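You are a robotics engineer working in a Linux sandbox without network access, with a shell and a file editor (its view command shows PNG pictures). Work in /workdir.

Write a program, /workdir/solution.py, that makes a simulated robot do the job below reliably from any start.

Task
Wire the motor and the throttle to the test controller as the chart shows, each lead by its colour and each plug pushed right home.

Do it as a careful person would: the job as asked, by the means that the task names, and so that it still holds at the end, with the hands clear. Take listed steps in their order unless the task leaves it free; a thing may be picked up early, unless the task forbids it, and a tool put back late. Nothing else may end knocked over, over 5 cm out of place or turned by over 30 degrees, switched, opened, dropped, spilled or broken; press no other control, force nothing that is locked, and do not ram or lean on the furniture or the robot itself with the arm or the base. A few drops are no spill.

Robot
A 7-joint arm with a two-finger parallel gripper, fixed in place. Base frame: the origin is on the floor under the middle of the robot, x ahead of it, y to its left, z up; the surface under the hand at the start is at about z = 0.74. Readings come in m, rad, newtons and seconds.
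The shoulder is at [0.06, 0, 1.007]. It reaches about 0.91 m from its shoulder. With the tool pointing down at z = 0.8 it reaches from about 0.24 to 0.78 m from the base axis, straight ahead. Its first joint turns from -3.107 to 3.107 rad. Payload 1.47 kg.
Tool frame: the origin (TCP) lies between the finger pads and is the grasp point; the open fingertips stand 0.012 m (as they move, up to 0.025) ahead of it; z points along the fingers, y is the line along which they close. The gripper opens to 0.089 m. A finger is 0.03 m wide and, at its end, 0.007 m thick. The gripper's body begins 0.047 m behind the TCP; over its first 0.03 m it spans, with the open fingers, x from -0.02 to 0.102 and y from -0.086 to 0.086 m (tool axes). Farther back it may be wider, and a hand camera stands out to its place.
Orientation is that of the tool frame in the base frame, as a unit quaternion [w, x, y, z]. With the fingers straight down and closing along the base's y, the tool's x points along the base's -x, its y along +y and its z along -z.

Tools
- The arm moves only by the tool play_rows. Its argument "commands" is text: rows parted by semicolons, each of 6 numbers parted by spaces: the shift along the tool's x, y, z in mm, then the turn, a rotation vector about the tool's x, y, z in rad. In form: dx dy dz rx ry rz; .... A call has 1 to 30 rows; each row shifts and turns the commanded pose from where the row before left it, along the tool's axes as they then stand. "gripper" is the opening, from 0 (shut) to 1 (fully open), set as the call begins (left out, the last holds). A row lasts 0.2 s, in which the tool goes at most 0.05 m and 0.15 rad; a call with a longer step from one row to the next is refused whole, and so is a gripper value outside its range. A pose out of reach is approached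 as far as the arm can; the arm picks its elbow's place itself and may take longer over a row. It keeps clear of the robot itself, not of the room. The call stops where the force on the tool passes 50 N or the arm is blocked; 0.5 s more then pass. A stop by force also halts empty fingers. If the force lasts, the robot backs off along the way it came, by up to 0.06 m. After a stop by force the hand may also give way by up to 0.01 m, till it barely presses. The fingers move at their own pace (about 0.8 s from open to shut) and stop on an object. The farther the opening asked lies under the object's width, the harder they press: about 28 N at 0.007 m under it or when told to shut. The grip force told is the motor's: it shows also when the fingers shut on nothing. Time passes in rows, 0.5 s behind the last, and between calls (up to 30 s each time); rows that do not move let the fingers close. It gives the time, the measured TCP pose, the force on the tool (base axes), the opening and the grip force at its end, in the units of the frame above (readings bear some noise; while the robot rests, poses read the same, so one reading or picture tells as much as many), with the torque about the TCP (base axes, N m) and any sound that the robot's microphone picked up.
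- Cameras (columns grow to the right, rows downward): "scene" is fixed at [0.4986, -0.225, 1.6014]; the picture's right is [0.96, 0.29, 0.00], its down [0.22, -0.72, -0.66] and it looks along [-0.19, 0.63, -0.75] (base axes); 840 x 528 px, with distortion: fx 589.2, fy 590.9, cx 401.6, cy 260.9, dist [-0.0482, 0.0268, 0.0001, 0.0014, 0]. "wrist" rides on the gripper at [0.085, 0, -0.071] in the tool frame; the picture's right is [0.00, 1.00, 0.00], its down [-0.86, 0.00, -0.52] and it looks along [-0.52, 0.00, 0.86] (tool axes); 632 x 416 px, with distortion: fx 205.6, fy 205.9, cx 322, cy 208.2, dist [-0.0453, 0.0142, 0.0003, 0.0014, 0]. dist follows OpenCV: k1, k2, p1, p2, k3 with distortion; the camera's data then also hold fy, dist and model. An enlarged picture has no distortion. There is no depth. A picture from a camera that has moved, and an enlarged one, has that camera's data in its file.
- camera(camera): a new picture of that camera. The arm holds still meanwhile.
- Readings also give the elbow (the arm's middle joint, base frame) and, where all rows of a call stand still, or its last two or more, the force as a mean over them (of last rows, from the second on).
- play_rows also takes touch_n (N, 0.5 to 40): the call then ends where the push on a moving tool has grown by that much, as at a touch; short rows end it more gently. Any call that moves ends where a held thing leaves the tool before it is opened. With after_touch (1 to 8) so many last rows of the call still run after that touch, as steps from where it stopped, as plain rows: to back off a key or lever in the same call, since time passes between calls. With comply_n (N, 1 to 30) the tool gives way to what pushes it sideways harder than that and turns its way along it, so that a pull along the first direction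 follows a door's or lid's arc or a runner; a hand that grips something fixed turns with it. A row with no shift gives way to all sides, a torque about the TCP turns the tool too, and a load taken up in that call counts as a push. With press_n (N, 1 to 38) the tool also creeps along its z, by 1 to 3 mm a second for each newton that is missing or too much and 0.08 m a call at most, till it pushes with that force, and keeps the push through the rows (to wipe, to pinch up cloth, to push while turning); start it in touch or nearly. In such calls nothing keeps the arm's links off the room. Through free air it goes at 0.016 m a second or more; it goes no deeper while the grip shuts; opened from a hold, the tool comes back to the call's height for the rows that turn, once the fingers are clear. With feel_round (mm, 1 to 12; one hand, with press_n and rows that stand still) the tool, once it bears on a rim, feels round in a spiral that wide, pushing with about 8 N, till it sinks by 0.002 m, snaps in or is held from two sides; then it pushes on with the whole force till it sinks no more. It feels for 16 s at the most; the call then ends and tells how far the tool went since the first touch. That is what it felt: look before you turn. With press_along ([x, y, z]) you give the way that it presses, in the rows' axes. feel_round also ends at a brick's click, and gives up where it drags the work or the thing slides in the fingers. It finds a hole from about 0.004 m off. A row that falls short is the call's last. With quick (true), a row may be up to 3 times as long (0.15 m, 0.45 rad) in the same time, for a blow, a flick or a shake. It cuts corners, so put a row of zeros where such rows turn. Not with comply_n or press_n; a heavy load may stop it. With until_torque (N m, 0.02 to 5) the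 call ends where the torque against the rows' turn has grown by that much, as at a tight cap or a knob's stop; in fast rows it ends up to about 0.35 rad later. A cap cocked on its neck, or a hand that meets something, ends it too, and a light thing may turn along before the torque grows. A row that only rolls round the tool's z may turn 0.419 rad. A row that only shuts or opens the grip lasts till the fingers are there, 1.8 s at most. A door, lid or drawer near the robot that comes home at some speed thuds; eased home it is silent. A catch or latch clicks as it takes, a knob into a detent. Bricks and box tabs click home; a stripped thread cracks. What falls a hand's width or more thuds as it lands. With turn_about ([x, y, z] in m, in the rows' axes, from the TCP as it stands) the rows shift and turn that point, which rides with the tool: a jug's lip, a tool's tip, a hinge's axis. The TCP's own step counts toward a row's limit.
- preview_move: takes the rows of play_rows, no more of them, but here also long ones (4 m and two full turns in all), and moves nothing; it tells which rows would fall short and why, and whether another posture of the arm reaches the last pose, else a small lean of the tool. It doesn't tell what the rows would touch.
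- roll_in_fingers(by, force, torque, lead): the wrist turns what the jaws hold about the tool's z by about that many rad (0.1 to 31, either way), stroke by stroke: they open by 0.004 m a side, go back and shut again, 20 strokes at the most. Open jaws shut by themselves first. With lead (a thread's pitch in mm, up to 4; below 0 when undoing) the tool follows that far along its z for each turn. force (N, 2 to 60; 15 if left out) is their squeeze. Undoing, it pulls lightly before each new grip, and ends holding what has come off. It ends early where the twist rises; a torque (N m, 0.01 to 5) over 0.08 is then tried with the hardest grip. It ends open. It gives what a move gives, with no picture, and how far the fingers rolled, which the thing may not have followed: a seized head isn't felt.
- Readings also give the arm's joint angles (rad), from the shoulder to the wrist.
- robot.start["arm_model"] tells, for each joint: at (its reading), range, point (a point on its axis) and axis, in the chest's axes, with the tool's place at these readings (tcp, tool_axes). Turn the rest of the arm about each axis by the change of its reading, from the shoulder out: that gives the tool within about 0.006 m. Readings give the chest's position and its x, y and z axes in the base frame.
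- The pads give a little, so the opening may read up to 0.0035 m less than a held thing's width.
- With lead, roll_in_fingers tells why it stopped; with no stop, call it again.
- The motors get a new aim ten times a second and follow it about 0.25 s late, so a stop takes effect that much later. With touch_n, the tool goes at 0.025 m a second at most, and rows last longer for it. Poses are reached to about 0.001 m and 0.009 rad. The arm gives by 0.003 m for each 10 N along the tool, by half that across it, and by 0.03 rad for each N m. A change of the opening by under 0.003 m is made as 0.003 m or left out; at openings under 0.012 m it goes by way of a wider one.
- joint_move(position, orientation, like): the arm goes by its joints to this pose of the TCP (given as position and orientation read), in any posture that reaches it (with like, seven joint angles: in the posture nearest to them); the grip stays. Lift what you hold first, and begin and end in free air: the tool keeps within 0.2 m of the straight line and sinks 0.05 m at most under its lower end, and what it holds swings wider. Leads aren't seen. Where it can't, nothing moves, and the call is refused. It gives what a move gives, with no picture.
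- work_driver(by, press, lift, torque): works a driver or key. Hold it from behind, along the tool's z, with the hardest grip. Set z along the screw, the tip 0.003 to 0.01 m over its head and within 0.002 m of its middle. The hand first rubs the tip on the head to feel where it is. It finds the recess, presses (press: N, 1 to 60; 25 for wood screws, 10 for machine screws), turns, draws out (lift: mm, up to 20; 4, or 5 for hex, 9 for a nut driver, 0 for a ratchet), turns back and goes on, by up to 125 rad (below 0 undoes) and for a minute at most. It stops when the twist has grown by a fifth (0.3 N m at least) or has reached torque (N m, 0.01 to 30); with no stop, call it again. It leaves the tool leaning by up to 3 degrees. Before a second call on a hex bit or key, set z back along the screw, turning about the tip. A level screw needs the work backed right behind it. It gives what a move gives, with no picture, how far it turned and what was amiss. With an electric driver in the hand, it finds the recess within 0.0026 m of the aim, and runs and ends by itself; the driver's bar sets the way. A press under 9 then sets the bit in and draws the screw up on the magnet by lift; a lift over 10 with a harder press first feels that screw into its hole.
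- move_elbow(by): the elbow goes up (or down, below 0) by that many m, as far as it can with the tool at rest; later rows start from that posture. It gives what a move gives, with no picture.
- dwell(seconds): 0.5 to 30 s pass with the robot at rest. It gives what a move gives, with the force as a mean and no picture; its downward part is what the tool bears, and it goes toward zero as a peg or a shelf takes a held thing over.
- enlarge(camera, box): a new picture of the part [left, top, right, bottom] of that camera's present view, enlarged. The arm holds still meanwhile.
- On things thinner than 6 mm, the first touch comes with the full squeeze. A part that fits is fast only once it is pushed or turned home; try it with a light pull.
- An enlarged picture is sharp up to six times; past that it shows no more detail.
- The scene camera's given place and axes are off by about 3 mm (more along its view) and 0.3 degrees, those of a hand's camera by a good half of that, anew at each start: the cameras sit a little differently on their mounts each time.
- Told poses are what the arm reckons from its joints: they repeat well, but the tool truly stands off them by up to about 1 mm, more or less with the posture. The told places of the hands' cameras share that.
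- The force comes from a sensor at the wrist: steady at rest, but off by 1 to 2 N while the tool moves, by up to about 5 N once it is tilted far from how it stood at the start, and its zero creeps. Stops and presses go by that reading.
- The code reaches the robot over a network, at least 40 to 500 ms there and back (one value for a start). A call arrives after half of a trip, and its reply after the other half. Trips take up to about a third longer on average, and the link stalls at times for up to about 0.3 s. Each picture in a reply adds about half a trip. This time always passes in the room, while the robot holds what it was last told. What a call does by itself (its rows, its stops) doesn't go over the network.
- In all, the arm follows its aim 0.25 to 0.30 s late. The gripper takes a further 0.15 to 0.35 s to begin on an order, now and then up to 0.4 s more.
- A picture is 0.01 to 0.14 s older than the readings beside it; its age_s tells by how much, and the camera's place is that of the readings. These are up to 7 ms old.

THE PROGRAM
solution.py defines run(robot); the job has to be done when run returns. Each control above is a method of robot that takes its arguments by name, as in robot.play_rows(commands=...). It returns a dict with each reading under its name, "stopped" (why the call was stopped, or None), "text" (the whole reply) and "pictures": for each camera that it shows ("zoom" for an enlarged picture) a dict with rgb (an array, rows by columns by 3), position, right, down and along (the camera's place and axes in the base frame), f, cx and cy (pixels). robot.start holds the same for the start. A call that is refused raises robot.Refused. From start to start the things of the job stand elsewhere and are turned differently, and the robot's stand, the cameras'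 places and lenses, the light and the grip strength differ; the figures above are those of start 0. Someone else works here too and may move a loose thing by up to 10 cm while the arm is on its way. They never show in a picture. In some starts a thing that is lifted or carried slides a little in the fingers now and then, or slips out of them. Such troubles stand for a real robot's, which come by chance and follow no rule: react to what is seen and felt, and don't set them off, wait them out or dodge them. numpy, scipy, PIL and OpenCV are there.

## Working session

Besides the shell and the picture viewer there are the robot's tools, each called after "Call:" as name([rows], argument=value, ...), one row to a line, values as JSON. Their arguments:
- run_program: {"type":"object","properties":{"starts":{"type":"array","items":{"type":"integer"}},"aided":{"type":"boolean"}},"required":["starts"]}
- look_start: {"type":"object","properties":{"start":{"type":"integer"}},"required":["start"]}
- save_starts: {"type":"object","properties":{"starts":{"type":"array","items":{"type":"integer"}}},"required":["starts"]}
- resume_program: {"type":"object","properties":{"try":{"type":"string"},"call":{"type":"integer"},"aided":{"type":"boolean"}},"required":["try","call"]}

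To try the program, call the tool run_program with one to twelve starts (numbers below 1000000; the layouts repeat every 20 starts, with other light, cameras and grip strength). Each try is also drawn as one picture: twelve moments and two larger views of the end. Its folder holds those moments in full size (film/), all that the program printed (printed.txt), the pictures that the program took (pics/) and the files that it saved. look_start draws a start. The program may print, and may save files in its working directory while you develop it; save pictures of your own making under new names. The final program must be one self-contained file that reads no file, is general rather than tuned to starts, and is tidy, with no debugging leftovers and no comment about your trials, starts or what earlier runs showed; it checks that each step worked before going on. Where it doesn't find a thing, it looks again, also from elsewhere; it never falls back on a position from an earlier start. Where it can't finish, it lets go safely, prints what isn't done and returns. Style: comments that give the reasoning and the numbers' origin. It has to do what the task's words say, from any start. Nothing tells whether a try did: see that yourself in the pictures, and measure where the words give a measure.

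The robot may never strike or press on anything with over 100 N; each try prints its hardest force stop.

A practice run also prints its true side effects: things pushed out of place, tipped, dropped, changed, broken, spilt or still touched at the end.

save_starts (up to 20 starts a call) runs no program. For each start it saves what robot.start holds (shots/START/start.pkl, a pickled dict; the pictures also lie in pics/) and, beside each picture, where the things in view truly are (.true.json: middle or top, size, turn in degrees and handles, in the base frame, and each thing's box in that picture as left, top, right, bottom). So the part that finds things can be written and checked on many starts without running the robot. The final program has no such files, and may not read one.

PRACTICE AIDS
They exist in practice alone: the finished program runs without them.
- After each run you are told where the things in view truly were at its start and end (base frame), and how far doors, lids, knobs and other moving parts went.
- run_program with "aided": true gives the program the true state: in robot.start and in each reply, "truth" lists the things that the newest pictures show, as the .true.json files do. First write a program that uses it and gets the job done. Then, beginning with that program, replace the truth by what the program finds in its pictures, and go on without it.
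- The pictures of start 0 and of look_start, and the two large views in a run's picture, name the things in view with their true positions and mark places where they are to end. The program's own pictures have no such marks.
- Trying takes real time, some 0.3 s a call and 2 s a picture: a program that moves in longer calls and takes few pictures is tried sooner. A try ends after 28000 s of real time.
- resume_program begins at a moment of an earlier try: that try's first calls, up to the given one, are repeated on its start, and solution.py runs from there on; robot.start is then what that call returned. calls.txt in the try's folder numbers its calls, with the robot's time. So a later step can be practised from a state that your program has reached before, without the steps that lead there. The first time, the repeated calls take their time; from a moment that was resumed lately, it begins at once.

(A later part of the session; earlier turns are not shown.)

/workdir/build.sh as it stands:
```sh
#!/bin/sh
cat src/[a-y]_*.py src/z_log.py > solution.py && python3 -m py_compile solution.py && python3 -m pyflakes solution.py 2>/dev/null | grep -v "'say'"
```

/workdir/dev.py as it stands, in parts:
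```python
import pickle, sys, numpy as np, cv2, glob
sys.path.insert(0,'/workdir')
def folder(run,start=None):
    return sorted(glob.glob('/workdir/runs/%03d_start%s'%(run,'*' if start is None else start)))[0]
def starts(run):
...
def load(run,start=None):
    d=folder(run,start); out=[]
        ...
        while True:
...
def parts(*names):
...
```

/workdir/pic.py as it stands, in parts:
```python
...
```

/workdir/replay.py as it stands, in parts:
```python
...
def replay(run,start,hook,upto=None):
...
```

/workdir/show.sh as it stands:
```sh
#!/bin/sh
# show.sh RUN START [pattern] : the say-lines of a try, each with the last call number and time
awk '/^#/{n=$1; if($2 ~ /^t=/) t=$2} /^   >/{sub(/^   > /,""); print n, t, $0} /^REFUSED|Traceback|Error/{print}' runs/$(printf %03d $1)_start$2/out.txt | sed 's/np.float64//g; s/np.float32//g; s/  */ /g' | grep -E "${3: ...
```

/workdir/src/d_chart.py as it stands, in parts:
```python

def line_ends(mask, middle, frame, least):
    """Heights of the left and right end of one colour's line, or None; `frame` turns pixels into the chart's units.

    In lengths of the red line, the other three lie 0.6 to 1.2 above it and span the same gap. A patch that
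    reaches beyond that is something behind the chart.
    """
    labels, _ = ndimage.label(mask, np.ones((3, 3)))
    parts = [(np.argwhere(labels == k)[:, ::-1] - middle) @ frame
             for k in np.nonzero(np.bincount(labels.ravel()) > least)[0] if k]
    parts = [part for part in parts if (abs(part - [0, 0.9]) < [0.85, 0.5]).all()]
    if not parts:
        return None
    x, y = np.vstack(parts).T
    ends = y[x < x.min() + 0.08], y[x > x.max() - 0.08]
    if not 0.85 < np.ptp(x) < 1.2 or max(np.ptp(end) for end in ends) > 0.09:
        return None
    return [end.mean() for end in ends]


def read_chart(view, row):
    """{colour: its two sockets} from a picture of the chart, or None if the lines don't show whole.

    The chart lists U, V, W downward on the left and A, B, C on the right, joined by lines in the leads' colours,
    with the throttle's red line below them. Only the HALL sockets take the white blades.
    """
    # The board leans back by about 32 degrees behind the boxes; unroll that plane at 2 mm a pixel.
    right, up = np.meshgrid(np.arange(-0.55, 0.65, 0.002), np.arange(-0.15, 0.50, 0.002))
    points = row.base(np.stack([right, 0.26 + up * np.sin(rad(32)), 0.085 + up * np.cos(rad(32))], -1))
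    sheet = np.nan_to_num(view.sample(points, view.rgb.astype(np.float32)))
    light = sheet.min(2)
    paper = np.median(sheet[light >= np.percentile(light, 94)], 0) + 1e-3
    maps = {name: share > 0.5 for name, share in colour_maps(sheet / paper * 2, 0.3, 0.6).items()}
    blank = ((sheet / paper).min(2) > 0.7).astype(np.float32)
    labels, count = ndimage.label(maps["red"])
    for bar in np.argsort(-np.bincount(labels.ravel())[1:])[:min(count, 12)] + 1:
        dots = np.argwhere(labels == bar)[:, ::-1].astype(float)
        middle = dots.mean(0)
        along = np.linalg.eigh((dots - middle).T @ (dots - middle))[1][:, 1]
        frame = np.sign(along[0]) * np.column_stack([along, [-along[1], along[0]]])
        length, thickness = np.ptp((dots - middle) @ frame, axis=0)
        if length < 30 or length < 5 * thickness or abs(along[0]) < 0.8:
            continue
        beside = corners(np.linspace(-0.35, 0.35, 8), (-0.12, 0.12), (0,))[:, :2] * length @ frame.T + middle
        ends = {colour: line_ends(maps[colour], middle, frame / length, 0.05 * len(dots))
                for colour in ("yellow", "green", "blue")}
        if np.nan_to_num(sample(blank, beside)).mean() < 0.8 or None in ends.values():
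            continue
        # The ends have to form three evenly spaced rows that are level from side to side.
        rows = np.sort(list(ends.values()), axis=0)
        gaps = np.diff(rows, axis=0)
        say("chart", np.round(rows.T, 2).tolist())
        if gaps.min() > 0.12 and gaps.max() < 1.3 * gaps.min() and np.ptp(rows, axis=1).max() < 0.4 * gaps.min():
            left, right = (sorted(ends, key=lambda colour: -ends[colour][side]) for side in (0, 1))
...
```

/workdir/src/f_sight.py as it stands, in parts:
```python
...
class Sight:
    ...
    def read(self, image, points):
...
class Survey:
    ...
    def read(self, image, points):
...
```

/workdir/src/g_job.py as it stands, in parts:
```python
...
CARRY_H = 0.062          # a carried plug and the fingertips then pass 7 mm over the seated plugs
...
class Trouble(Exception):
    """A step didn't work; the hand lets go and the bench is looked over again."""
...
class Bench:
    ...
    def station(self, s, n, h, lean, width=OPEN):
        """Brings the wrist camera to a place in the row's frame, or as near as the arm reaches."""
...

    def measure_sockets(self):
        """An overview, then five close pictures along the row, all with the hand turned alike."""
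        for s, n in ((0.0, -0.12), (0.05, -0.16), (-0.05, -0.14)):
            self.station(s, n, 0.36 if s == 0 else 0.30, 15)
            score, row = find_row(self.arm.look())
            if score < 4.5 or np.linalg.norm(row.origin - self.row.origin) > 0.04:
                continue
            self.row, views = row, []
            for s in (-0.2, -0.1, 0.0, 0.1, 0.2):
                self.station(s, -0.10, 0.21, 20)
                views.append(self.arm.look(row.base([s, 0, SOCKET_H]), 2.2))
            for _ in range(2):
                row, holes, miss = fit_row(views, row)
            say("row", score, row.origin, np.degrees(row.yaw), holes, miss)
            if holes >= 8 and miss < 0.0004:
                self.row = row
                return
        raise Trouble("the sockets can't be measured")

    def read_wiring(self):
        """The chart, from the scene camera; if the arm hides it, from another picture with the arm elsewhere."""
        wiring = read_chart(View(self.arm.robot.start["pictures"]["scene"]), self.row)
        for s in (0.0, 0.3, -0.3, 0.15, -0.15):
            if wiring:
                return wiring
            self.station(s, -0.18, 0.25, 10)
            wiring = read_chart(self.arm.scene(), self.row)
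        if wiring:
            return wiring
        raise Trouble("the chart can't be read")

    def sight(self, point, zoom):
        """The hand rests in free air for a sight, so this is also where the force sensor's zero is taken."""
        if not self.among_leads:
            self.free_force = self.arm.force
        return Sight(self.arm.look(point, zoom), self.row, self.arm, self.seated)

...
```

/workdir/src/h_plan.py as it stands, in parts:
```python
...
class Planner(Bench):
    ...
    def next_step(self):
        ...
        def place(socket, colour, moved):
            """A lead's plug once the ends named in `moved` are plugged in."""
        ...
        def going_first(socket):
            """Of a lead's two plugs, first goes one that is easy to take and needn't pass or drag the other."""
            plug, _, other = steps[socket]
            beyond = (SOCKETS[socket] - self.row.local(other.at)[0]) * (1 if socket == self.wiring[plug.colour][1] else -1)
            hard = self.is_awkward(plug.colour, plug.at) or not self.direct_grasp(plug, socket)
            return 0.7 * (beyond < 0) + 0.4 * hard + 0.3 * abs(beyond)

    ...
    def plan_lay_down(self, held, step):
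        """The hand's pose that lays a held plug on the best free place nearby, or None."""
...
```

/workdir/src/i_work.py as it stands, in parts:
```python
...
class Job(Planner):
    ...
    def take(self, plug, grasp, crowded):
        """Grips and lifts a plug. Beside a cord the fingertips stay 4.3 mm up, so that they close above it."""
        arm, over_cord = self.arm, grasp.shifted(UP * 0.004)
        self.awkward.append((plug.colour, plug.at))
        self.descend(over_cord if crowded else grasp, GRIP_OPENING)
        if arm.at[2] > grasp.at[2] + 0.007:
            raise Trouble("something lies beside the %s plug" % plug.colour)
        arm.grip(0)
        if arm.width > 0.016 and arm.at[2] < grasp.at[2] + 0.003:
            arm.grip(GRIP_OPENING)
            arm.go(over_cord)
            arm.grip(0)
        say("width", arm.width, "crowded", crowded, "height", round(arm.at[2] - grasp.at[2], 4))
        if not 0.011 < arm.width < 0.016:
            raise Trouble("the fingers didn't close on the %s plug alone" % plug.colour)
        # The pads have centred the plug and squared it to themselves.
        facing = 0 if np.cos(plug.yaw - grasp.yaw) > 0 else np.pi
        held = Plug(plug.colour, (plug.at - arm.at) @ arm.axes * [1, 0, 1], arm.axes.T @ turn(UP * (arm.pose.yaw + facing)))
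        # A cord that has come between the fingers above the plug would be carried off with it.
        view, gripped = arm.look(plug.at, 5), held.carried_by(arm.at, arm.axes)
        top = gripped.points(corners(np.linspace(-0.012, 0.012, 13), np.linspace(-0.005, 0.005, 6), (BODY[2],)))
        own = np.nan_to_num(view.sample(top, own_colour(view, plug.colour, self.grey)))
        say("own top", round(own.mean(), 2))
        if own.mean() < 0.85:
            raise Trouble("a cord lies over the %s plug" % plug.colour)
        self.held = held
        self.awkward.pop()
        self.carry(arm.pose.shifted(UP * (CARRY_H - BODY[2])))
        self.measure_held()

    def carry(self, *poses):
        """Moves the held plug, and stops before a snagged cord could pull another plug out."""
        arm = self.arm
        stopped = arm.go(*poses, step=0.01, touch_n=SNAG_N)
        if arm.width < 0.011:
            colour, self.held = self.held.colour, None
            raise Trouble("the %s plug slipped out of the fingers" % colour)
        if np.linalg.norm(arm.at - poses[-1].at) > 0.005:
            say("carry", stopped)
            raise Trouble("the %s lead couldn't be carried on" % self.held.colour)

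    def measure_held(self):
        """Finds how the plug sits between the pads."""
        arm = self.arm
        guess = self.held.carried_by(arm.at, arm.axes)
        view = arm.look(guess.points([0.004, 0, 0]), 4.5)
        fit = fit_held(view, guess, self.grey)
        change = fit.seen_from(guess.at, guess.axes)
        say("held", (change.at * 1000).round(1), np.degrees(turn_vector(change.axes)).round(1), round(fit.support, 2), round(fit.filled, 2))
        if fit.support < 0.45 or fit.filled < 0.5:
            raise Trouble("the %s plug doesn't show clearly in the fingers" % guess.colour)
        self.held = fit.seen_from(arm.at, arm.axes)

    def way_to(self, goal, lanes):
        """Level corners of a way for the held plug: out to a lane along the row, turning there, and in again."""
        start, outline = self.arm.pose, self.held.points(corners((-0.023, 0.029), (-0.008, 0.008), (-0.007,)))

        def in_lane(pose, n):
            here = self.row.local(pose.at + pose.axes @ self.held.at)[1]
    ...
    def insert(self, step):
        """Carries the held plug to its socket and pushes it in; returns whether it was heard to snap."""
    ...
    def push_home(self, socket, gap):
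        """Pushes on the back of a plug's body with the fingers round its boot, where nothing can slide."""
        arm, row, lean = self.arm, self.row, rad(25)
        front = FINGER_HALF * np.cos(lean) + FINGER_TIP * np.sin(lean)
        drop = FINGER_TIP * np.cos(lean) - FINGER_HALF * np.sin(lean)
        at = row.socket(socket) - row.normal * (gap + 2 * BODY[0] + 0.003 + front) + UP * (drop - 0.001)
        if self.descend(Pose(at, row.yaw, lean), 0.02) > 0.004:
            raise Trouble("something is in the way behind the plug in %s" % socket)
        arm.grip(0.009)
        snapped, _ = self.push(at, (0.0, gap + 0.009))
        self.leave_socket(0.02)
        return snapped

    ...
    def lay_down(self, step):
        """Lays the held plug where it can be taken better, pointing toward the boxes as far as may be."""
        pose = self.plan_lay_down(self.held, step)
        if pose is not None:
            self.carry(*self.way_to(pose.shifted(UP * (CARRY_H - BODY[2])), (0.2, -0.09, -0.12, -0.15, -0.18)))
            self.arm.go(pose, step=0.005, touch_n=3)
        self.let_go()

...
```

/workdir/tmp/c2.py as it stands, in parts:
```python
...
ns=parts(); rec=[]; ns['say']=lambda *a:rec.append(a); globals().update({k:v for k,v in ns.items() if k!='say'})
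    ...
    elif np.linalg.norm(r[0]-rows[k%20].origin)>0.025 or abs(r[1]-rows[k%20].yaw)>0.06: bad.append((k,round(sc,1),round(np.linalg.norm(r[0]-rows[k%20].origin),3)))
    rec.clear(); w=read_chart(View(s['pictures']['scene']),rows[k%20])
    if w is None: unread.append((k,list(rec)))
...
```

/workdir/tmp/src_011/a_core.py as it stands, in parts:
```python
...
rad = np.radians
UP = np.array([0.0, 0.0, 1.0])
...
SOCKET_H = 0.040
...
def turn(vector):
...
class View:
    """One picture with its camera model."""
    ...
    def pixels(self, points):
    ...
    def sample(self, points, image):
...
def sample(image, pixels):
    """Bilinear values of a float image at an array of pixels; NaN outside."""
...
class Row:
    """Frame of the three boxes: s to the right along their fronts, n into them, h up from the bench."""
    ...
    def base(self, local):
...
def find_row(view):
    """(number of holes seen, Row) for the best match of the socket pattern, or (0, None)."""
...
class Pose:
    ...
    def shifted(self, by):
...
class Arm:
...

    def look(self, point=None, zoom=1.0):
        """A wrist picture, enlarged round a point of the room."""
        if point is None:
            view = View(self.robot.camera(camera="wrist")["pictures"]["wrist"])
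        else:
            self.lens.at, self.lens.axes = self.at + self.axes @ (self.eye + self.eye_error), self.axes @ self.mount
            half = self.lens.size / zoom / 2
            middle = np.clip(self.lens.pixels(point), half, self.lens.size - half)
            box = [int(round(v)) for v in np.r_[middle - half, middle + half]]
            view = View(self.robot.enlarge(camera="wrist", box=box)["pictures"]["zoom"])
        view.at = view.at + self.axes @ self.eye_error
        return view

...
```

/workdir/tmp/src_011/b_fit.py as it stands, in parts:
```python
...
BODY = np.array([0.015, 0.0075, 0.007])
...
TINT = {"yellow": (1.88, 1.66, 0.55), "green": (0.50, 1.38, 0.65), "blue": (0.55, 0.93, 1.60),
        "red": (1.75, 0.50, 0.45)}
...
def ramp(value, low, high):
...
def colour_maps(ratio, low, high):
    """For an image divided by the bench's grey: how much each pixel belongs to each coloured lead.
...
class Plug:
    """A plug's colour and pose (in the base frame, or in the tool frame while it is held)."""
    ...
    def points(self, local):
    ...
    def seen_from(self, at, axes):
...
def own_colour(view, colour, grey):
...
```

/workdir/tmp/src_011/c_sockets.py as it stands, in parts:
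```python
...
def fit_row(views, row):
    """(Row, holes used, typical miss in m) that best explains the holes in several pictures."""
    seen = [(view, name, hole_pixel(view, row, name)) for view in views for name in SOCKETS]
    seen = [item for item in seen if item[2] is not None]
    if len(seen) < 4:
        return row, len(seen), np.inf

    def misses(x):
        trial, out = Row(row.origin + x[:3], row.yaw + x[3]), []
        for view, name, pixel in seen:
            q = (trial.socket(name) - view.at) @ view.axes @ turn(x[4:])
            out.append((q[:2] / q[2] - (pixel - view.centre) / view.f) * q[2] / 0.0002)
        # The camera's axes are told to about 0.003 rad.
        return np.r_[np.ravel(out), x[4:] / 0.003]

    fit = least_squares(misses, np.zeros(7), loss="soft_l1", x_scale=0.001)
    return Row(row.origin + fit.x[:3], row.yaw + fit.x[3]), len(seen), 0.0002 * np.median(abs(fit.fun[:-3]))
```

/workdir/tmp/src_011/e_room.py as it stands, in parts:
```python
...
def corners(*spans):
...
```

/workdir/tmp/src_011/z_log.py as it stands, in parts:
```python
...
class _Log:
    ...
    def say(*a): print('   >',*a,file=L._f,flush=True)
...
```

View /workdir/tmp/m.png

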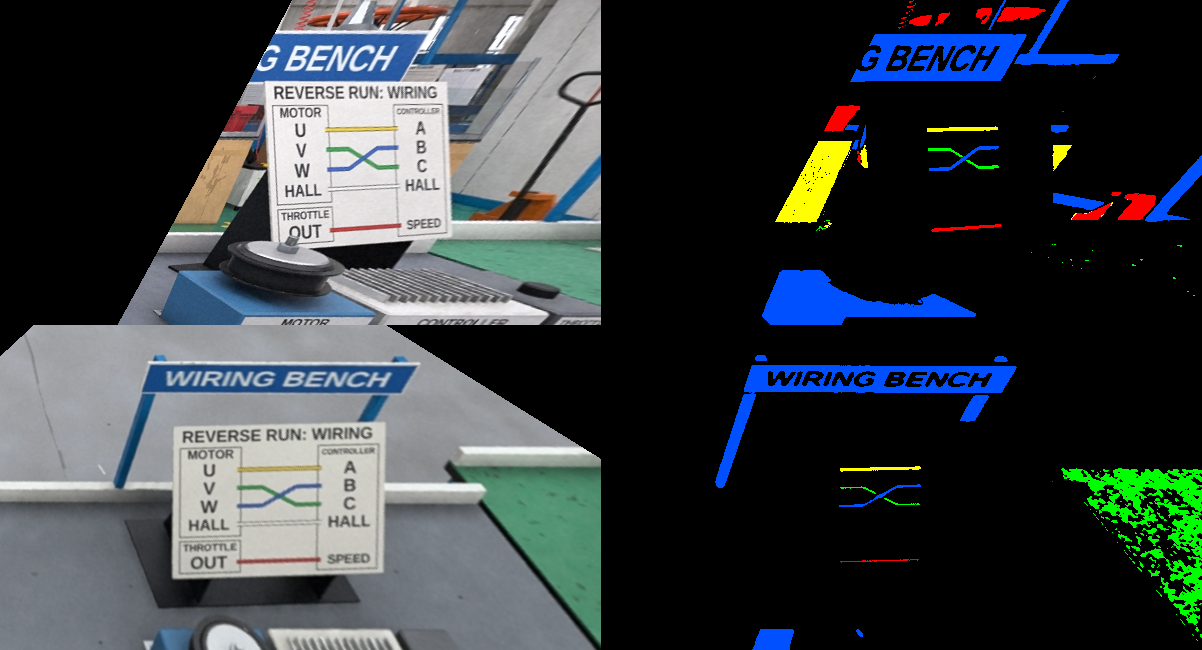

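```bash
cd /workdir && for r in 11 14; do for d in runs/0${r}_start*; do s=${d##*start}; echo -n "$s:"; ./show.sh $r $s '^[^ ]* [^ ]* row ' 200 | awk '{printf "%.1f/%s/%.2f ", $4, $(NF-1), $NF*1000}'; ./show.sh $r $s 'camera' 200 | wc -l | tr '\n' ' '; done; done; echo; ./show.sh 14 31 'rough' | tr '\n' '|'; for s in 38 31 26; do ./show.sh 14 $s 'own top' | awk '{printf "%s:%s ", $1, $NF}'; echo; done; cat runs/01[14]_start*/out.txt | grep 'own top' | awk '{print $NF}' | sort -n | uniq -c | tr '\n' ' '
```

```text
20:8.8/16/0.12 1 22:8.9/16/0.22 1 23:7.8/15/0.10 1 24:9.8/15/0.07 1 31:0 33:9.8/15/0.12 1 37:8.8/16/0.07 1 39:9.7/15/0.09 1 21:0.0/row/9840.23 9.8/15/0.04 1 23:0.0/row/6882.34 8.9/15/0.05 1 26:0.0/row/9813.68 9.8/15/0.12 1 27:0.0/row/7865.09 8.8/16/0.04 1 28:0.0/row/9894.18 7.8/16/0.09 1 29:0.0/row/7800.84 5.9/16/0.08 1 31:0.0/row/2980.69 7.9/16/0.07 1 35:0.0/row/9792.52 7.8/16/0.09 1 36:0.0/row/8844.11 6.9/16/0.10 1 37:0.0/row/9732.96 8.8/15/0.08 1 38:0.0/row/9848.36 4.9/16/0.08 1 42:0.0/row/8940.99 9.9/16/0.10 1 
 rough row 2.980693787951141|#5 t=3.7 rough row 8.845594000976417|#46:1.0 #94:1.0 #143:1.0 #192:1.0 #240:1.0 #288:0.98 #338:0.82 #391:0.77 #439:0.78 #489:0.73 #513:1.0 #560:1.0 #610:1.0 #685:0.71 #735:0.88 
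#54:1.0 #100:1.0 #147:1.0 #196:0.0 #244:1.0 #293:1.0 #341:1.0 #391:1.0 #421:1.0 #471:1.0 #519:1.0 #1030:1.0 
#49:1.0 #95:1.0 #141:0.48 #193:1.0 #241:1.0 #289:1.0 #337:1.0 #384:1.0 #433:1.0 #481:1.0 #531:1.0 
      1 0.0       1 0.48       1 0.71       1 0.73       1 0.77       1 0.78       1 0.82       1 0.85       1 0.88       3 0.89       1 0.9       1 0.94       1 0.97       2 0.98       4 0.99     185 1.0 
```

```bash
cd /workdir && python3 pic.py 14 38 2 0.55 338 489 && cp tmp/m.png tmp/m1.png && python3 pic.py 14 31 2 0.55 188 196 && cp tmp/m.png tmp/m2.png && python3 pic.py 14 26 2 0.55 134 141 && cp tmp/m.png tmp/m3.png && python3 pic.py 11 37 2 0.55 181 189 && python3 -c "
import cv2,numpy as np
a=[cv2.imread('tmp/m%s.png'%k) for k in ('1','2','3','')]
cv2.imwrite('tmp/m.png',np.vstack([np.hstack(a[:2]),np.hstack(a[2:])]))"
```

```text
(no output)
```

View /workdir/tmp/m.png

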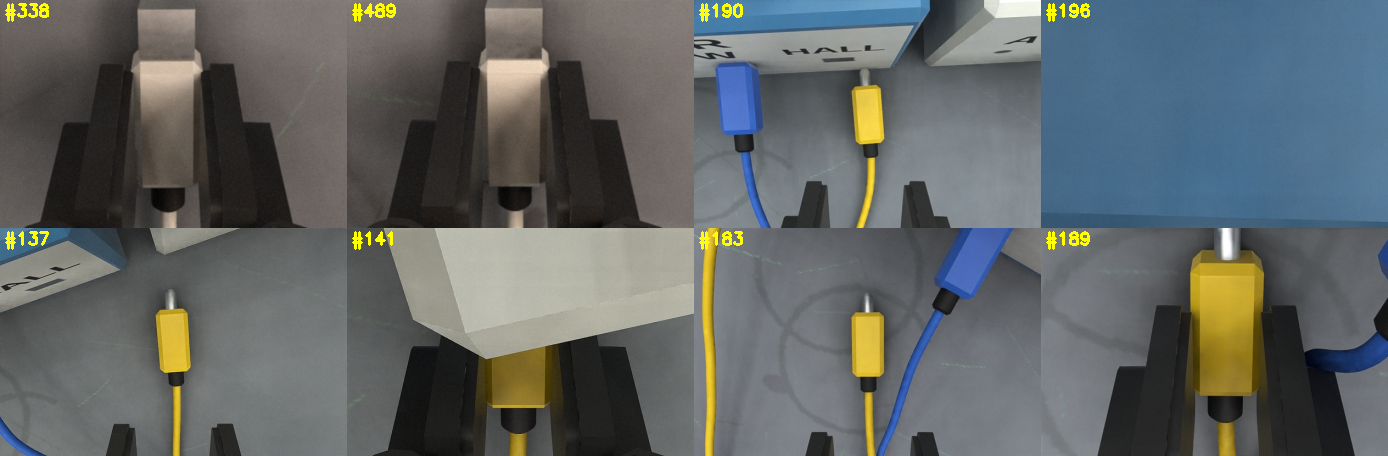

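```bash
cd /workdir && ./show.sh 14 31 'next green|TROUBLE|snag|give|drag green|cord width' 110 | cut -d' ' -f1,3- | sed 's/ 0.007\]/]/g; s/None False//g; s/next //g; s/TROUBLE.*/T/; s/ 0.002\]/]/; s/ 0\. \]/]/' | tr '\n' '|'; echo; echo; ./show.sh 14 36 . 130 | grep -v ' push ' | grep -A32 'next green' | grep -v plan | head -50 | cut -d' ' -f1,3-; python3 pic.py 14 31 3 0.66 380 412 462 562 570 590 680 800 1015
```

```text
#196 T|#219 cord width 0.0032 0.0011|#511 green V [-0.378 0.01] 15  1.0|#559 green C [-0.298 0.023] 33  1.0|#563 drag green [-0.191 -0.126] [ 0.025 -0.032] 0.94 0.001 1.0|#570 cord width 0.0032 0.0008|#587 green C [-0.269 -0.009] 39  0.99|#591 drag green [-0.173 -0.122] [-0.097 -0.101] 0.94 0.0005 1.0|#597 cord width 0.0028 0.001|#600 give way [3.2 3. 1.1] 0.033|#615 green C [-0.266 -0.02] 33  1.0|#619 drag green [-0.187 -0.146] [-0.057 -0.082] 0.94 0.0005 0.94|#626 cord width 0.002 0.0018|#626 T|#640 green C [-0.265 -0.021] 36  1.0|#644 drag green [-0.201 -0.114] [-0.048 -0.132] 0.95 0.0 0.866|#649 cord width 0.0 0.0085|#649 T|#663 green C [-0.265 -0.021] 36  1.0|#667 drag green [-0.206 -0.102] [-0.043 -0.133] 0.96 0.0 0.829|#674 cord width 0.0 0.0105|#674 T|#688 green C [-0.265 -0.021] 36  1.0|#692 drag green [-0.219 -0.082] [-0.039 -0.135] 0.95 -0.001 0.806|#699 cord width 0.0028 0.0054|#716 green C [-0.265 -0.021] 36  1.0|#720 drag green [-0.182 -0.167] [-0.008 -0.039] 0.67 0.0025 0.829|#727 cord width 0.0 0.0063|#727 T|#741 green C [-0.265 -0.021] 36  1.0|#745 drag green [-0.185 -0.179] [ 0.031 -0.025] 0.83 0.0025 0.829|#752 cord width 0.0 0.0066|#752 T|#753 give way [-0.4 0.7 1.4] 0.031|#767 green C [-0.264 -0.021] 36  1.0|#771 drag green [-0.179 -0.156] [ 0.002 -0.07] 0.94 0.001 0.846|#778 cord width 0.0 0.0043|#778 T|#792 green C [-0.264 -0.022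] 36  1.0|#796 drag green [-0.174 -0.14] [-0.115 -0.08] 0.95 0.0005 1.0|#803 cord width 0.0028 0.0009|#806 give way [2.4 0.9 0.8] 0.035|#821 green C [-0.267 -0.023] 30  1.0|#825 drag green [-0.23 -0.077] [-0.017 -0.068] 0.9 -0.0005 0.821|#831 cord width 0.0032 0.001|#848 green C [-0.268 -0.025] 36  1.0|#848 T|#861 green C [-0.268 -0.026] 36  1.0|#865 drag green [-0.182 -0.132] [-0.099 -0.099] 0.93 0.0005 1.0|#871 cord width 0.0028 0.0009|#874 give way [2. 1.1 0.5] 0.035|#889 green C [-0.267 -0.033] 33  1.0|#893 drag green [-0.179 -0.153] [-0.057 -0.082] 0.94 0.001 0.994|#900 cord width 0.0028 0.001|#903 give way [3. 1.3 0.4] 0.032|#918 green C [-0.261 -0.041] 39  1.0|#922 drag green [-0.164 -0.137] [-0.078 -0.116] 0.95 -0.0005 1.0|#927 cord width 0.0036 -0.0001|#930 give way [2.7 0.1 0.4] 0.032|#945 green C [-0.256 -0.054] 42  1.0|#949 drag green [-0.192 -0.115] [-0.001 -0.04] 0.96 -0.0005 0.892|#956 cord width 0.0 0.0076|#956 T|#970 green C [-0.257 -0.053] 45  1.0|#974 drag green [-0.2 -0.104] [ 0.001 -0.04] 0.96 -0.0005 0.838|#979 cord width 0.0 0.0088|#979 T|#993 green C [-0.256 -0.052] 45  1.0|#997 drag green [-0.172 -0.127] [-0.066 -0.124] 0.95 -0.001 0.983|#1004 cord width 0.0028 0.0008|#1007 give way [2.5 1.8 0.2] 0.033|#1022 green C [-0.254 -0.072] 51  1.0|

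#358 next green V [-0.394 0.004 0.007] -9 None False 1.0
#362 lying green [-0.3939 0.0038 0.0078] [ 0.1 0.4 -7.4] 1.0 0.84 1.0 None
#367 width 0.0148 crowded False height 0.0002
#368 own top 1.0
#370 held [ 0.2 -0. 1.1] [0.2 0.2 0.1] 0.68 1.0
#373 held [-0.3 -0.3 0.1] [ 0.3 0. -0.1] 0.67 1.0
#388 pushed 15.4 31 snap left [-0.4 -4.1 0. ] off line [0.2 0.9]
#394 seated V [ 0.3 -0.1 0.1] 0.93 1.0
#407 next green C [-0.313 -0.018 0.007] 36 None False 1.0
#411 drag green [-0.282 -0.06 0.002] [ 0.016 -0.068 0. ] 0.95 -0.001 1.0
#416 cord width 0.0032 0.001
#433 next green C [-0.298 -0.084 0.007] 51 None False 1.0
#437 lying green [-0.298 -0.0859 0.007 ] [-9.3 1.9 48.2] 1.0 0.51 1.0 None
#442 width 0.014 crowded False height -0.0
#443 own top 1.0
#445 held [-1.8 -0.1 -9. ] [-0.1 -3.9 0. ] 0.65 1.0
#448 held [-4.1 -0. 0.2] [-0.9 -1.2 0.1] 0.54 1.0
#448 TROUBLE the green plug has slid in the fingers
#464 next green C [ 0.067 -0.09 0.007] -42 None False 1.0
#468 lying green [ 0.0688 -0.0905 0.0092] [ -1.9 -3.2 -43.4] 1.0 0.85 1.0 None
#471 width 0.0153 crowded True height 0.0046
#472 own top 1.0
#474 held [0.1 0.4 1.9] [ 0.2 -4.2 -0.1] 0.64 1.0
#476 held [-0.4 -0.6 -0.1] [ 0. -0.2 -0.2] 0.68 1.0
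#491 pushed 16.1 26 snap left [ 0.7 -4.7 0.5] off line [0.2 0.4]
#497 seated C [ 0.5 -0. 0.4] 0.88 1.0
#510 next red SPEED [ 0.317 -0.036 0.007] -9 None False 1.0
#514 lying red [ 0.3182 -0.0364 0.0075] [ 1.6 1.9 -7.5] 1.0 0.79 1.0 None
#517 width 0.0148 crowded False height -0.0004
#518 own top 1.0
#520 held [0.5 0.1 0.5] [ 0. 0.6 -0.1] 0.66 1.0
#522 held [-0.2 -0.1 0.1] [ 0. -0.3 -0.2] 0.62 1.0
#539 pushed 19.9 27 snap left [-0.4 -2.3 -1.3] off line [-0. 0.4]
#545 seated SPEED [ 0.4 -0.1 0.2] 0.91 1.0
#558 next red OUT [ 0.393 -0.047 0.007] -36 None False 1.0
#562 lying red [ 0.3943 -0.047 0.0072] [ 0.1 2.8 -38. ] 1.0 0.84 1.0 None
#565 width 0.0148 crowded False height -0.0005
#566 own top 1.0
#568 held [ 0. -0.1 0.6] [-0.1 0.7 -0.3] 0.66 1.0
#570 held [0. 0.1 0.1] [ 0.3 -0.1 0.1] 0.67 1.0
#587 pushed 20.5 23 snap left [-1.3 -4.2 0.5] off line [0.4 0.4]
#593 seated OUT [ 0.4 -0.3 0.4] 0.91 1.0
#598 seated U [-0.1 -0.1 0.6] 0.91 1.0
#601 seated V [ 0.1 -0.5 0.3] 0.93 1.0
#604 seated W [ 0.1 -0.3 0.6] 0.92 1.0
#607 seated motor HALL [ 0.3 -0.2 0.5] 0.93 1.0
#610 seated A [0.3 0. 0.6] 0.93 1.0
#613 seated B [ 0.3 -0.2 0.4] 0.93 1.0
#616 seated C [ 0.7 -0.1 0.4] 0.94 1.0
```

View /workdir/tmp/m.png

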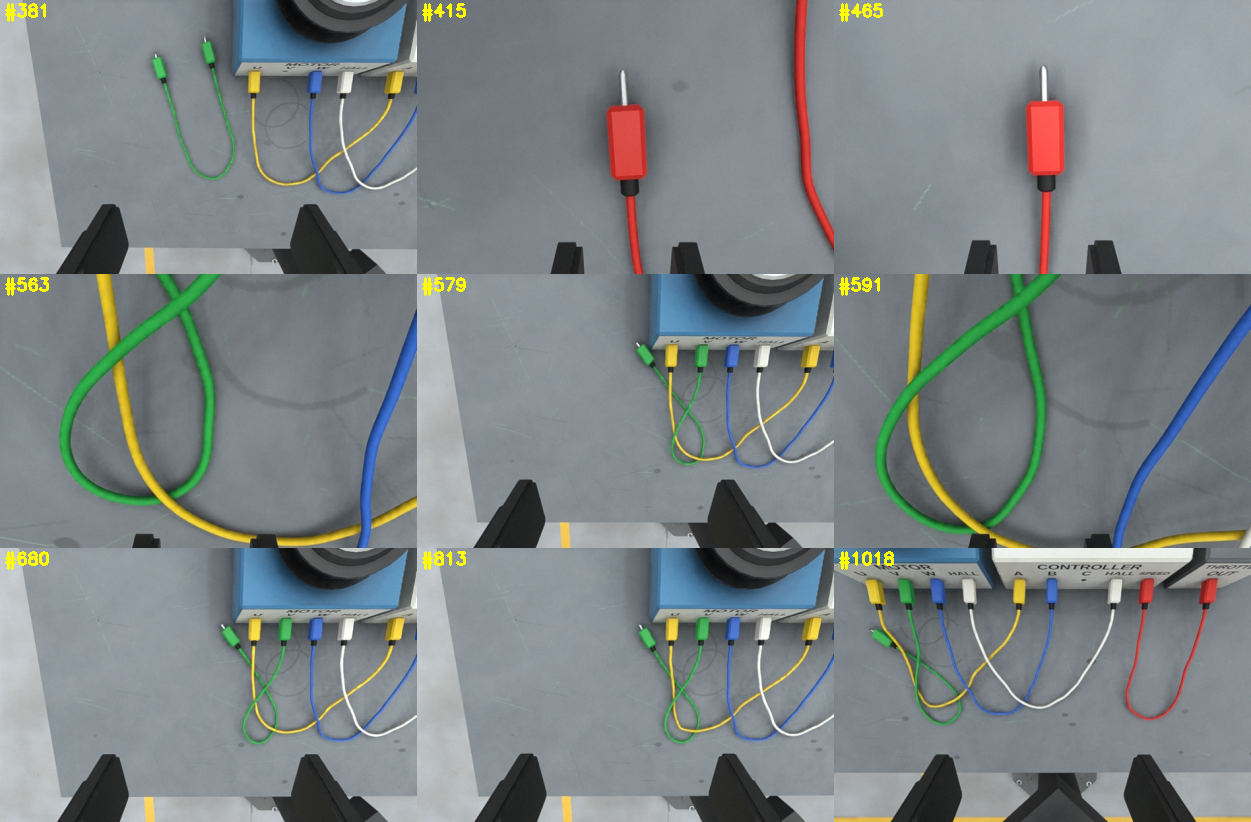

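```bash
cd /workdir && cat > order.sh <<'EOF'
#!/bin/sh
# order.sh RUN : one line a try: sockets in order of work; d = drag, T = trouble, g = give way, s = snag
for d in runs/$(printf %03d $1)_start*; do s=${d##*start}; echo -n "$s: "; awk '/^   > next/{x=$4; if(x=="motor")x="MH"; printf " %s", x} /^   > drag/{printf "d"} /^   > TROUBLE/{printf "T"} /^   > give way/{printf "g"} /^   > snag/{printf "s"} /^   > lay/{printf "L"} /^   > push home/{printf "P"}' $d/out.txt; echo; done
EOF
chmod +x order.sh; ./order.sh 14; for s in 37 23 21 26 29; do ./show.sh 14 $s 'next (green|yellow)|drag' 110 | cut -d' ' -f3- | sed 's/ 0.007\]/]/g; s/None False//g; s/next //g;  s/ 0.002\]/]/; s/ 0\. \].*/]/' | tr '\n' '|'; echo; done
```

```text
21:  A W B C V U MH HALL SPEED OUT
23:  A B Wd W U MH HALL C V SPEED OUT
26:  U W AT Ad A MH B HALL C V SPEED OUT
27:  A W C U B V MH HALL SPEED OUT
28:  V U A C W Bd B MH HALL SPEED OUT
29:  V A B Cd C W U MH HALL SPEED OUT
31:  B U W AT Ad A MH HALL SPEED SPEED OUT V Cd Cdg CdT CdT CdT Cd CdT CdTg CdT Cdg Cd CT Cdg Cdg Cdg CdT CdT Cdg C
35:  U W A B MH HALL V Cd C SPEED OUT
36:  U A Wd W B MH HALL V Cd CT C SPEED OUT
37:  B U W Ad A MH HALL C V SPEED OUT
38:  B C U A W MH HALLT HALLd HALLT HALLd HALLT HALLd HALLT V SPEED OUT HALLd HALLT HALLd HALL
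42:  U B A W HALL MH SPEED OUT V Cd C
yellow U [-0.179 -0.105] 12  1.0|yellow A [-0.158 -0.049] 30  1.0|drag yellow [-0.148 -0.193] [-0.133 -0.043]|yellow A [-0.163 -0.141] -57  1.0|green C [-0.329 -0.019] -33  1.0|green V [-0.256 -0.1] 60  1.0|
yellow A [-0.102 -0.135] -30  1.0|drag blue [-0.053 -0.103] [-0.03 -0.063]|yellow U [-0.172 -0.093] 24  1.0|green C [-0.297] -27  1.0|green V [-0.243 -0.085] 54  1.0|
yellow A [-0.113 -0.089] 27  1.0|green C [-0.295 -0.013] -21  1.0|green V [-0.248 -0.091] 51  1.0|yellow U [-0.184 -0.126] 48  1.0|
yellow U [-0.139 -0.057] 12  1.0|yellow A [-0.063 -0.039] -18  1.0|yellow A [-0.063 -0.039] -18 None True 1.0|drag yellow [-0.077 -0.09] [ 0.005 -0.04]|yellow A [-0.055 -0.079] -27  1.0|green C [-0.314 -0.011] 12  1.0|green V [-0.264 -0.117] 63  1.0|
yellow V [-0.182 -0.107] -24  1.0|yellow A [-0.108 -0.139] -27  1.0|green C [-0.304 0.004] 9  1.0|drag green [-0.297 -0.049] [ 0.006 -0.04]|green C [-0.297 -0.036] 6  1.0|green W [-0.25 -0.105] 63  1.0|
```

```bash
cd /workdir && cat > sub.py <<'EOF'
def sub(path, old, new):
    path='/workdir/src/'+path; s=open(path).read(); assert s.count(old)==1,(path,old,s.count(old)); open(path,'w').write(s.replace(old,new))
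def cut(path, start, end, new):
    path='/workdir/src/'+path; s=open(path).read(); assert s.count(start)==1,(path,start,s.count(start)); a=s.index(start); b=s.index(end,a) if end else len(s); open(path,'w').write(s[:a]+new+s[b:])
EOF
python3 - <<'EOF'
from sub import *
sub('h_plan.py','''            """Of a lead's two plugs, first goes one that is easy to take and needn't pass or drag the other."""''','''            """Of a lead's plugs, first goes one that is easy to take. Passing the other would wind the cord up."""''')
sub('h_plan.py','return 0.7 * (beyond < 0) + 0.4 * hard + 0.3 * abs(beyond)','return 2.5 * ramp(-beyond, -0.02, 0.06) + 0.4 * hard + 0.3 * abs(beyond)')
sub('d_chart.py','''    In lengths of the red line, the other three lie 0.6 to 1.2 above it''','''    In lengths of the red line, the other three lie 0.6 to 1.4 above it''')
sub('d_chart.py','(abs(part - [0, 0.9]) < [0.85, 0.5])','(abs(part - [0, 1.0]) < [0.85, 0.6])')
sub('d_chart.py','def read_chart(view, row):','def read_chart(view, row, vivid):')
sub('d_chart.py','''Only the HALL sockets take the white blades.
''','''Only the HALL sockets take the white blades. A pixel counts for a line
    from `vivid` times its colour's full saturation; blur thins the colour out.
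''')
sub('d_chart.py','colour_maps(sheet / paper * 2, 0.3, 0.6)','colour_maps(sheet / paper * 2, vivid - 0.1, vivid + 0.1)')
sub('d_chart.py','ndimage.label(maps["red"])','ndimage.label(maps["red"], np.ones((3, 3)))')
cut('g_job.py','    def read_wiring(self):','    def sight(self','''    def read_wiring(self):
        """The chart from the scene camera, once two pictures agree. The arm moves between them, as it may hide it."""
        arm, readings = self.arm, []
        views = [View(arm.robot.start["pictures"]["scene"])]
        for s in (0.2, -0.3, 0.3, 0.0, -0.15):
            views.append(arm.scene(self.row.base([0.05, 0.3, 0.17]), 1.5))
            for view in views:
                tries = (read_chart(view, self.row, vivid) for vivid in (0.45, 0.3))
                wiring = next(filter(None, tries), None)
                if wiring and wiring in readings:
                    return wiring
                readings.append(wiring)
            self.station(s, -0.18, 0.25, 10)
            views = [arm.scene()]
        raise Trouble("the chart can't be read")

''')
cut('a_core.py','    def look(self, point=None','','''    def picture(self, camera, lens, point, zoom):
        """A new picture, enlarged round a point of the room if one is given."""
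        if point is None:
            return View(self.robot.camera(camera=camera)["pictures"][camera])
        half = lens.size / zoom / 2
        middle = np.clip(lens.pixels(point), half, lens.size - half)
        box = [int(round(v)) for v in np.r_[middle - half, middle + half]]
        return View(self.robot.enlarge(camera=camera, box=box)["pictures"]["zoom"])

    def look(self, point=None, zoom=1.0):
        """A picture from the wrist camera, with that camera's true place."""
        self.lens.at, self.lens.axes = self.at + self.axes @ (self.eye + self.eye_error), self.axes @ self.mount
        view = self.picture("wrist", self.lens, point, zoom)
        view.at = view.at + self.axes @ self.eye_error
        return view

    def scene(self, point=None, zoom=1.0):
        return self.picture("scene", View(self.robot.start["pictures"]["scene"]), point, zoom)
''')
sub('c_sockets.py','"""(Row, holes used, typical miss in m)','"""(Row, number of sockets seen, typical miss in m)')
sub('c_sockets.py','''    if len(seen) < 4:
        return row, len(seen), np.inf
''','''    count = len({name for _, name, _ in seen})
    if count < 4:
        return row, count, np.inf
''')
sub('c_sockets.py','row.yaw + fit.x[3]), len(seen),','row.yaw + fit.x[3]), count,')
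cut('g_job.py','    def measure_sockets(self):','    def read_wiring','''    def measure_sockets(self):
        """An overview, then five close pictures along the row, all with the hand turned alike."""
        for s, n, h in ((0.0, -0.16, 0.31), (0.04, -0.19, 0.28), (-0.04, -0.13, 0.34)):
            self.station(s, n, h, 27)
            score, row = find_row(self.arm.look(self.row.base([0, 0, SOCKET_H]), 1.3))
            if score < 4.5 or np.linalg.norm(row.origin - self.row.origin) > 0.1:
                continue
            self.row, views = row, []
            for s in (-0.2, -0.1, 0.0, 0.1, 0.2):
                self.station(s, -0.10, 0.21, 20)
                views.append(self.arm.look(row.base([s, 0, SOCKET_H]), 2.2))
            # Shifted by one pitch, the pattern still fits seven holes, so those shifts are tried as well.
            rows = [fit_row(views, Row(row.base([shift, 0, 0]), row.yaw))[0] for shift in (0, -0.044, 0.044)]
            self.row, count, miss = max((fit_row(views, row) for row in rows), key=lambda fit: fit[1])
            say("row", score, self.row.origin, np.degrees(row.yaw), [fit_row(views, row)[1] for row in rows], count, miss)
            if count > 8 and miss < 0.0004:
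                return
        raise Trouble("the sockets can't be measured")

''')
cut('i_work.py','        held = Plug(plug.colour, (plug.at - arm.at)','    def carry(self','''        self.held = Plug(plug.colour, (plug.at - arm.at) @ arm.axes * [1, 0, 1],
                         arm.axes.T @ turn(UP * (arm.pose.yaw + facing)))
        marked = self.awkward.pop()
        self.carry(arm.pose.shifted(UP * (CARRY_H - BODY[2])))
        # A cord that has come between the fingers above the plug would be carried off with it. It hides a sixth.
        if self.measure_held() < 0.87:
            self.awkward.append(marked)
            raise Trouble("a cord lies over the %s plug" % plug.colour)

''')
sub('i_work.py','''        """Finds how the plug sits between the pads."""''','''        """Finds how the plug sits between the pads; returns the share of its top that no other lead hides."""''')
sub('i_work.py','''        self.held = fit.seen_from(arm.at, arm.axes)
''','''        self.held = fit.seen_from(arm.at, arm.axes)
        top = fit.points(corners(np.linspace(-0.012, 0.012, 13), np.linspace(-0.0045, 0.0045, 6), (BODY[2],)))
        shares = {colour: np.nan_to_num(view.sample(top, own_colour(view, colour, self.grey))).mean() for colour in TINT}
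        say("own top", round(shares.get(fit.colour, 1 - sum(shares.values())), 2))
        # Between the fingers a white plug is in deep shadow, so it is judged by the lack of colour.
        return shares.get(fit.colour, 1 - sum(shares.values()))
''')
sub('i_work.py','''        pose = self.plan_lay_down(self.held, step)
''','''        pose = self.plan_lay_down(self.held, step)
        say("lay", pose is not None)
''')
sub('i_work.py','''        arm, row, lean = self.arm, self.row, rad(25)
''','''        arm, row, lean = self.arm, self.row, rad(25)
        say("push home", gap)
''')
EOF
./build.sh; sed -i "s/w=read_chart(View(s\['pictures'\]\['scene'\]),rows\[k%20\])/w=read_chart(View(s['pictures']['scene']),rows[k%20],float(sys.argv[1]))/" tmp/c2.py; python3 tmp/c2.py 0.45; python3 tmp/c2.py 0.3
cat > tmp/r1.py <<'EOF'
import sys; sys.path.insert(0,'.')
from replay import *
N=parts(); N['say']=lambda *a:None
for run in (11,14):
  for st in starts(run):
    def hook(ns):
        def fr(views,row):
            r0=N['Row'](row.origin,row.yaw)
            rows=[N['fit_row'](views,N['Row'](r0.base([sh,0,0]),r0.yaw))[0] for sh in (0,-0.044,0.044)]
            print(st,[N['fit_row'](views,r)[1] for r in rows],end=' '); raise End
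        ns['fit_row']=fr
    replay(run,st,hook)
EOF
timeout 400 python3 tmp/r1.py
```

```text
117 row none [31, 115, 116, 120, 168] row bad [(148, np.float64(5.9), np.float64(0.044))]
chart wrong [] unread [(129, [])]
[[0.58 0.77 0.95]
 [0.59 0.79 0.98]] [[0.87 1.15 1.43]
 [0.84 1.11 1.39]] 0.040000000000000036
117 row none [31, 115, 116, 120, 168] row bad [(148, np.float64(5.9), np.float64(0.044))]
chart wrong [] unread [(129, [('chart', [[0.58, 0.96, 1.43], [0.59, 0.79, 0.98]])])]
[[0.58 0.77 0.95]
 [0.59 0.78 0.98]] [[0.86 1.14 1.43]
 [0.84 1.11 1.39]] 0.040000000000000036
20 [10, 7, 7] 22 [10, 7, 7] 23 [10, 7, 7] 24 [10, 7, 7] 33 [10, 7, 7] 37 [10, 7, 7] 39 [10, 7, 7] 21 [10, 7, 7] 23 [10, 7, 7] 26 [10, 7, 7] 27 [10, 7, 7] 28 [10, 7, 7] 29 [10, 7, 7] 31 [10, 7, 7] 35 [10, 7, 7] 36 [10, 7, 7] 37 [10, 7, 7] 38 [10, 7, 7] 42 [10, 7, 7] 
```

```bash
cd /workdir && python3 - <<'EOF'
from sub import *
cut('d_chart.py','def line_ends','    if not parts:','''def line_ends(mask, middle, frame):
    """Heights of the left and right end of one colour's line, or None; `frame` turns pixels into the chart's units.

    In lengths of the red line, the other three lie 0.6 to 1.4 above it, span the same gap and are 0.04 thick.
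    A patch that is thicker or reaches farther is something behind the chart.
    """
    labels, _ = ndimage.label(mask, np.ones((3, 3)))
    parts = [(np.argwhere(labels == k)[:, ::-1] - middle) @ frame
             for k in np.nonzero(np.bincount(labels.ravel()) > 10)[0] if k]
    parts = [part for part in parts if (abs(part - [0, 1.0]) < [0.85, 0.6]).all()
             and len(part) * abs(np.linalg.det(frame)) < 0.075 * np.hypot(*np.ptp(part, axis=0))]
''')
sub('d_chart.py','''line_ends(maps[colour], middle, frame / length, 0.05 * len(dots))
                for colour in''','''line_ends(maps[colour], middle, frame / length) for colour in''')
EOF
./build.sh; python3 tmp/c2.py 0.45; python3 tmp/c2.py 0.3
```

```text
117 row none [31, 115, 116, 120, 168] row bad [(148, np.float64(5.9), np.float64(0.044))]
chart wrong [] unread [(129, [])]
[[0.58 0.77 0.95]
 [0.59 0.79 0.98]] [[0.87 1.15 1.43]
 [0.84 1.11 1.39]] 0.040000000000000036
117 row none [31, 115, 116, 120, 168] row bad [(148, np.float64(5.9), np.float64(0.044))]
chart wrong [] unread [(129, [])]
[[0.58 0.77 0.95]
 [0.59 0.78 0.98]] [[0.86 1.14 1.43]
 [0.84 1.11 1.39]] 0.040000000000000036
```

```bash
cd /workdir && python3 tmp/c3.py 129 >/dev/null; python3 -c "
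import cv2; a=cv2.imread('tmp/m.png'); import numpy as np; cv2.imwrite('tmp/m.png',cv2.resize(np.hstack([a[:260,260:600],a[:260,860:1200]]),None,fx=1.6,fy=1.6,interpolation=cv2.INTER_NEAREST))"
```

```text
(no output)
```

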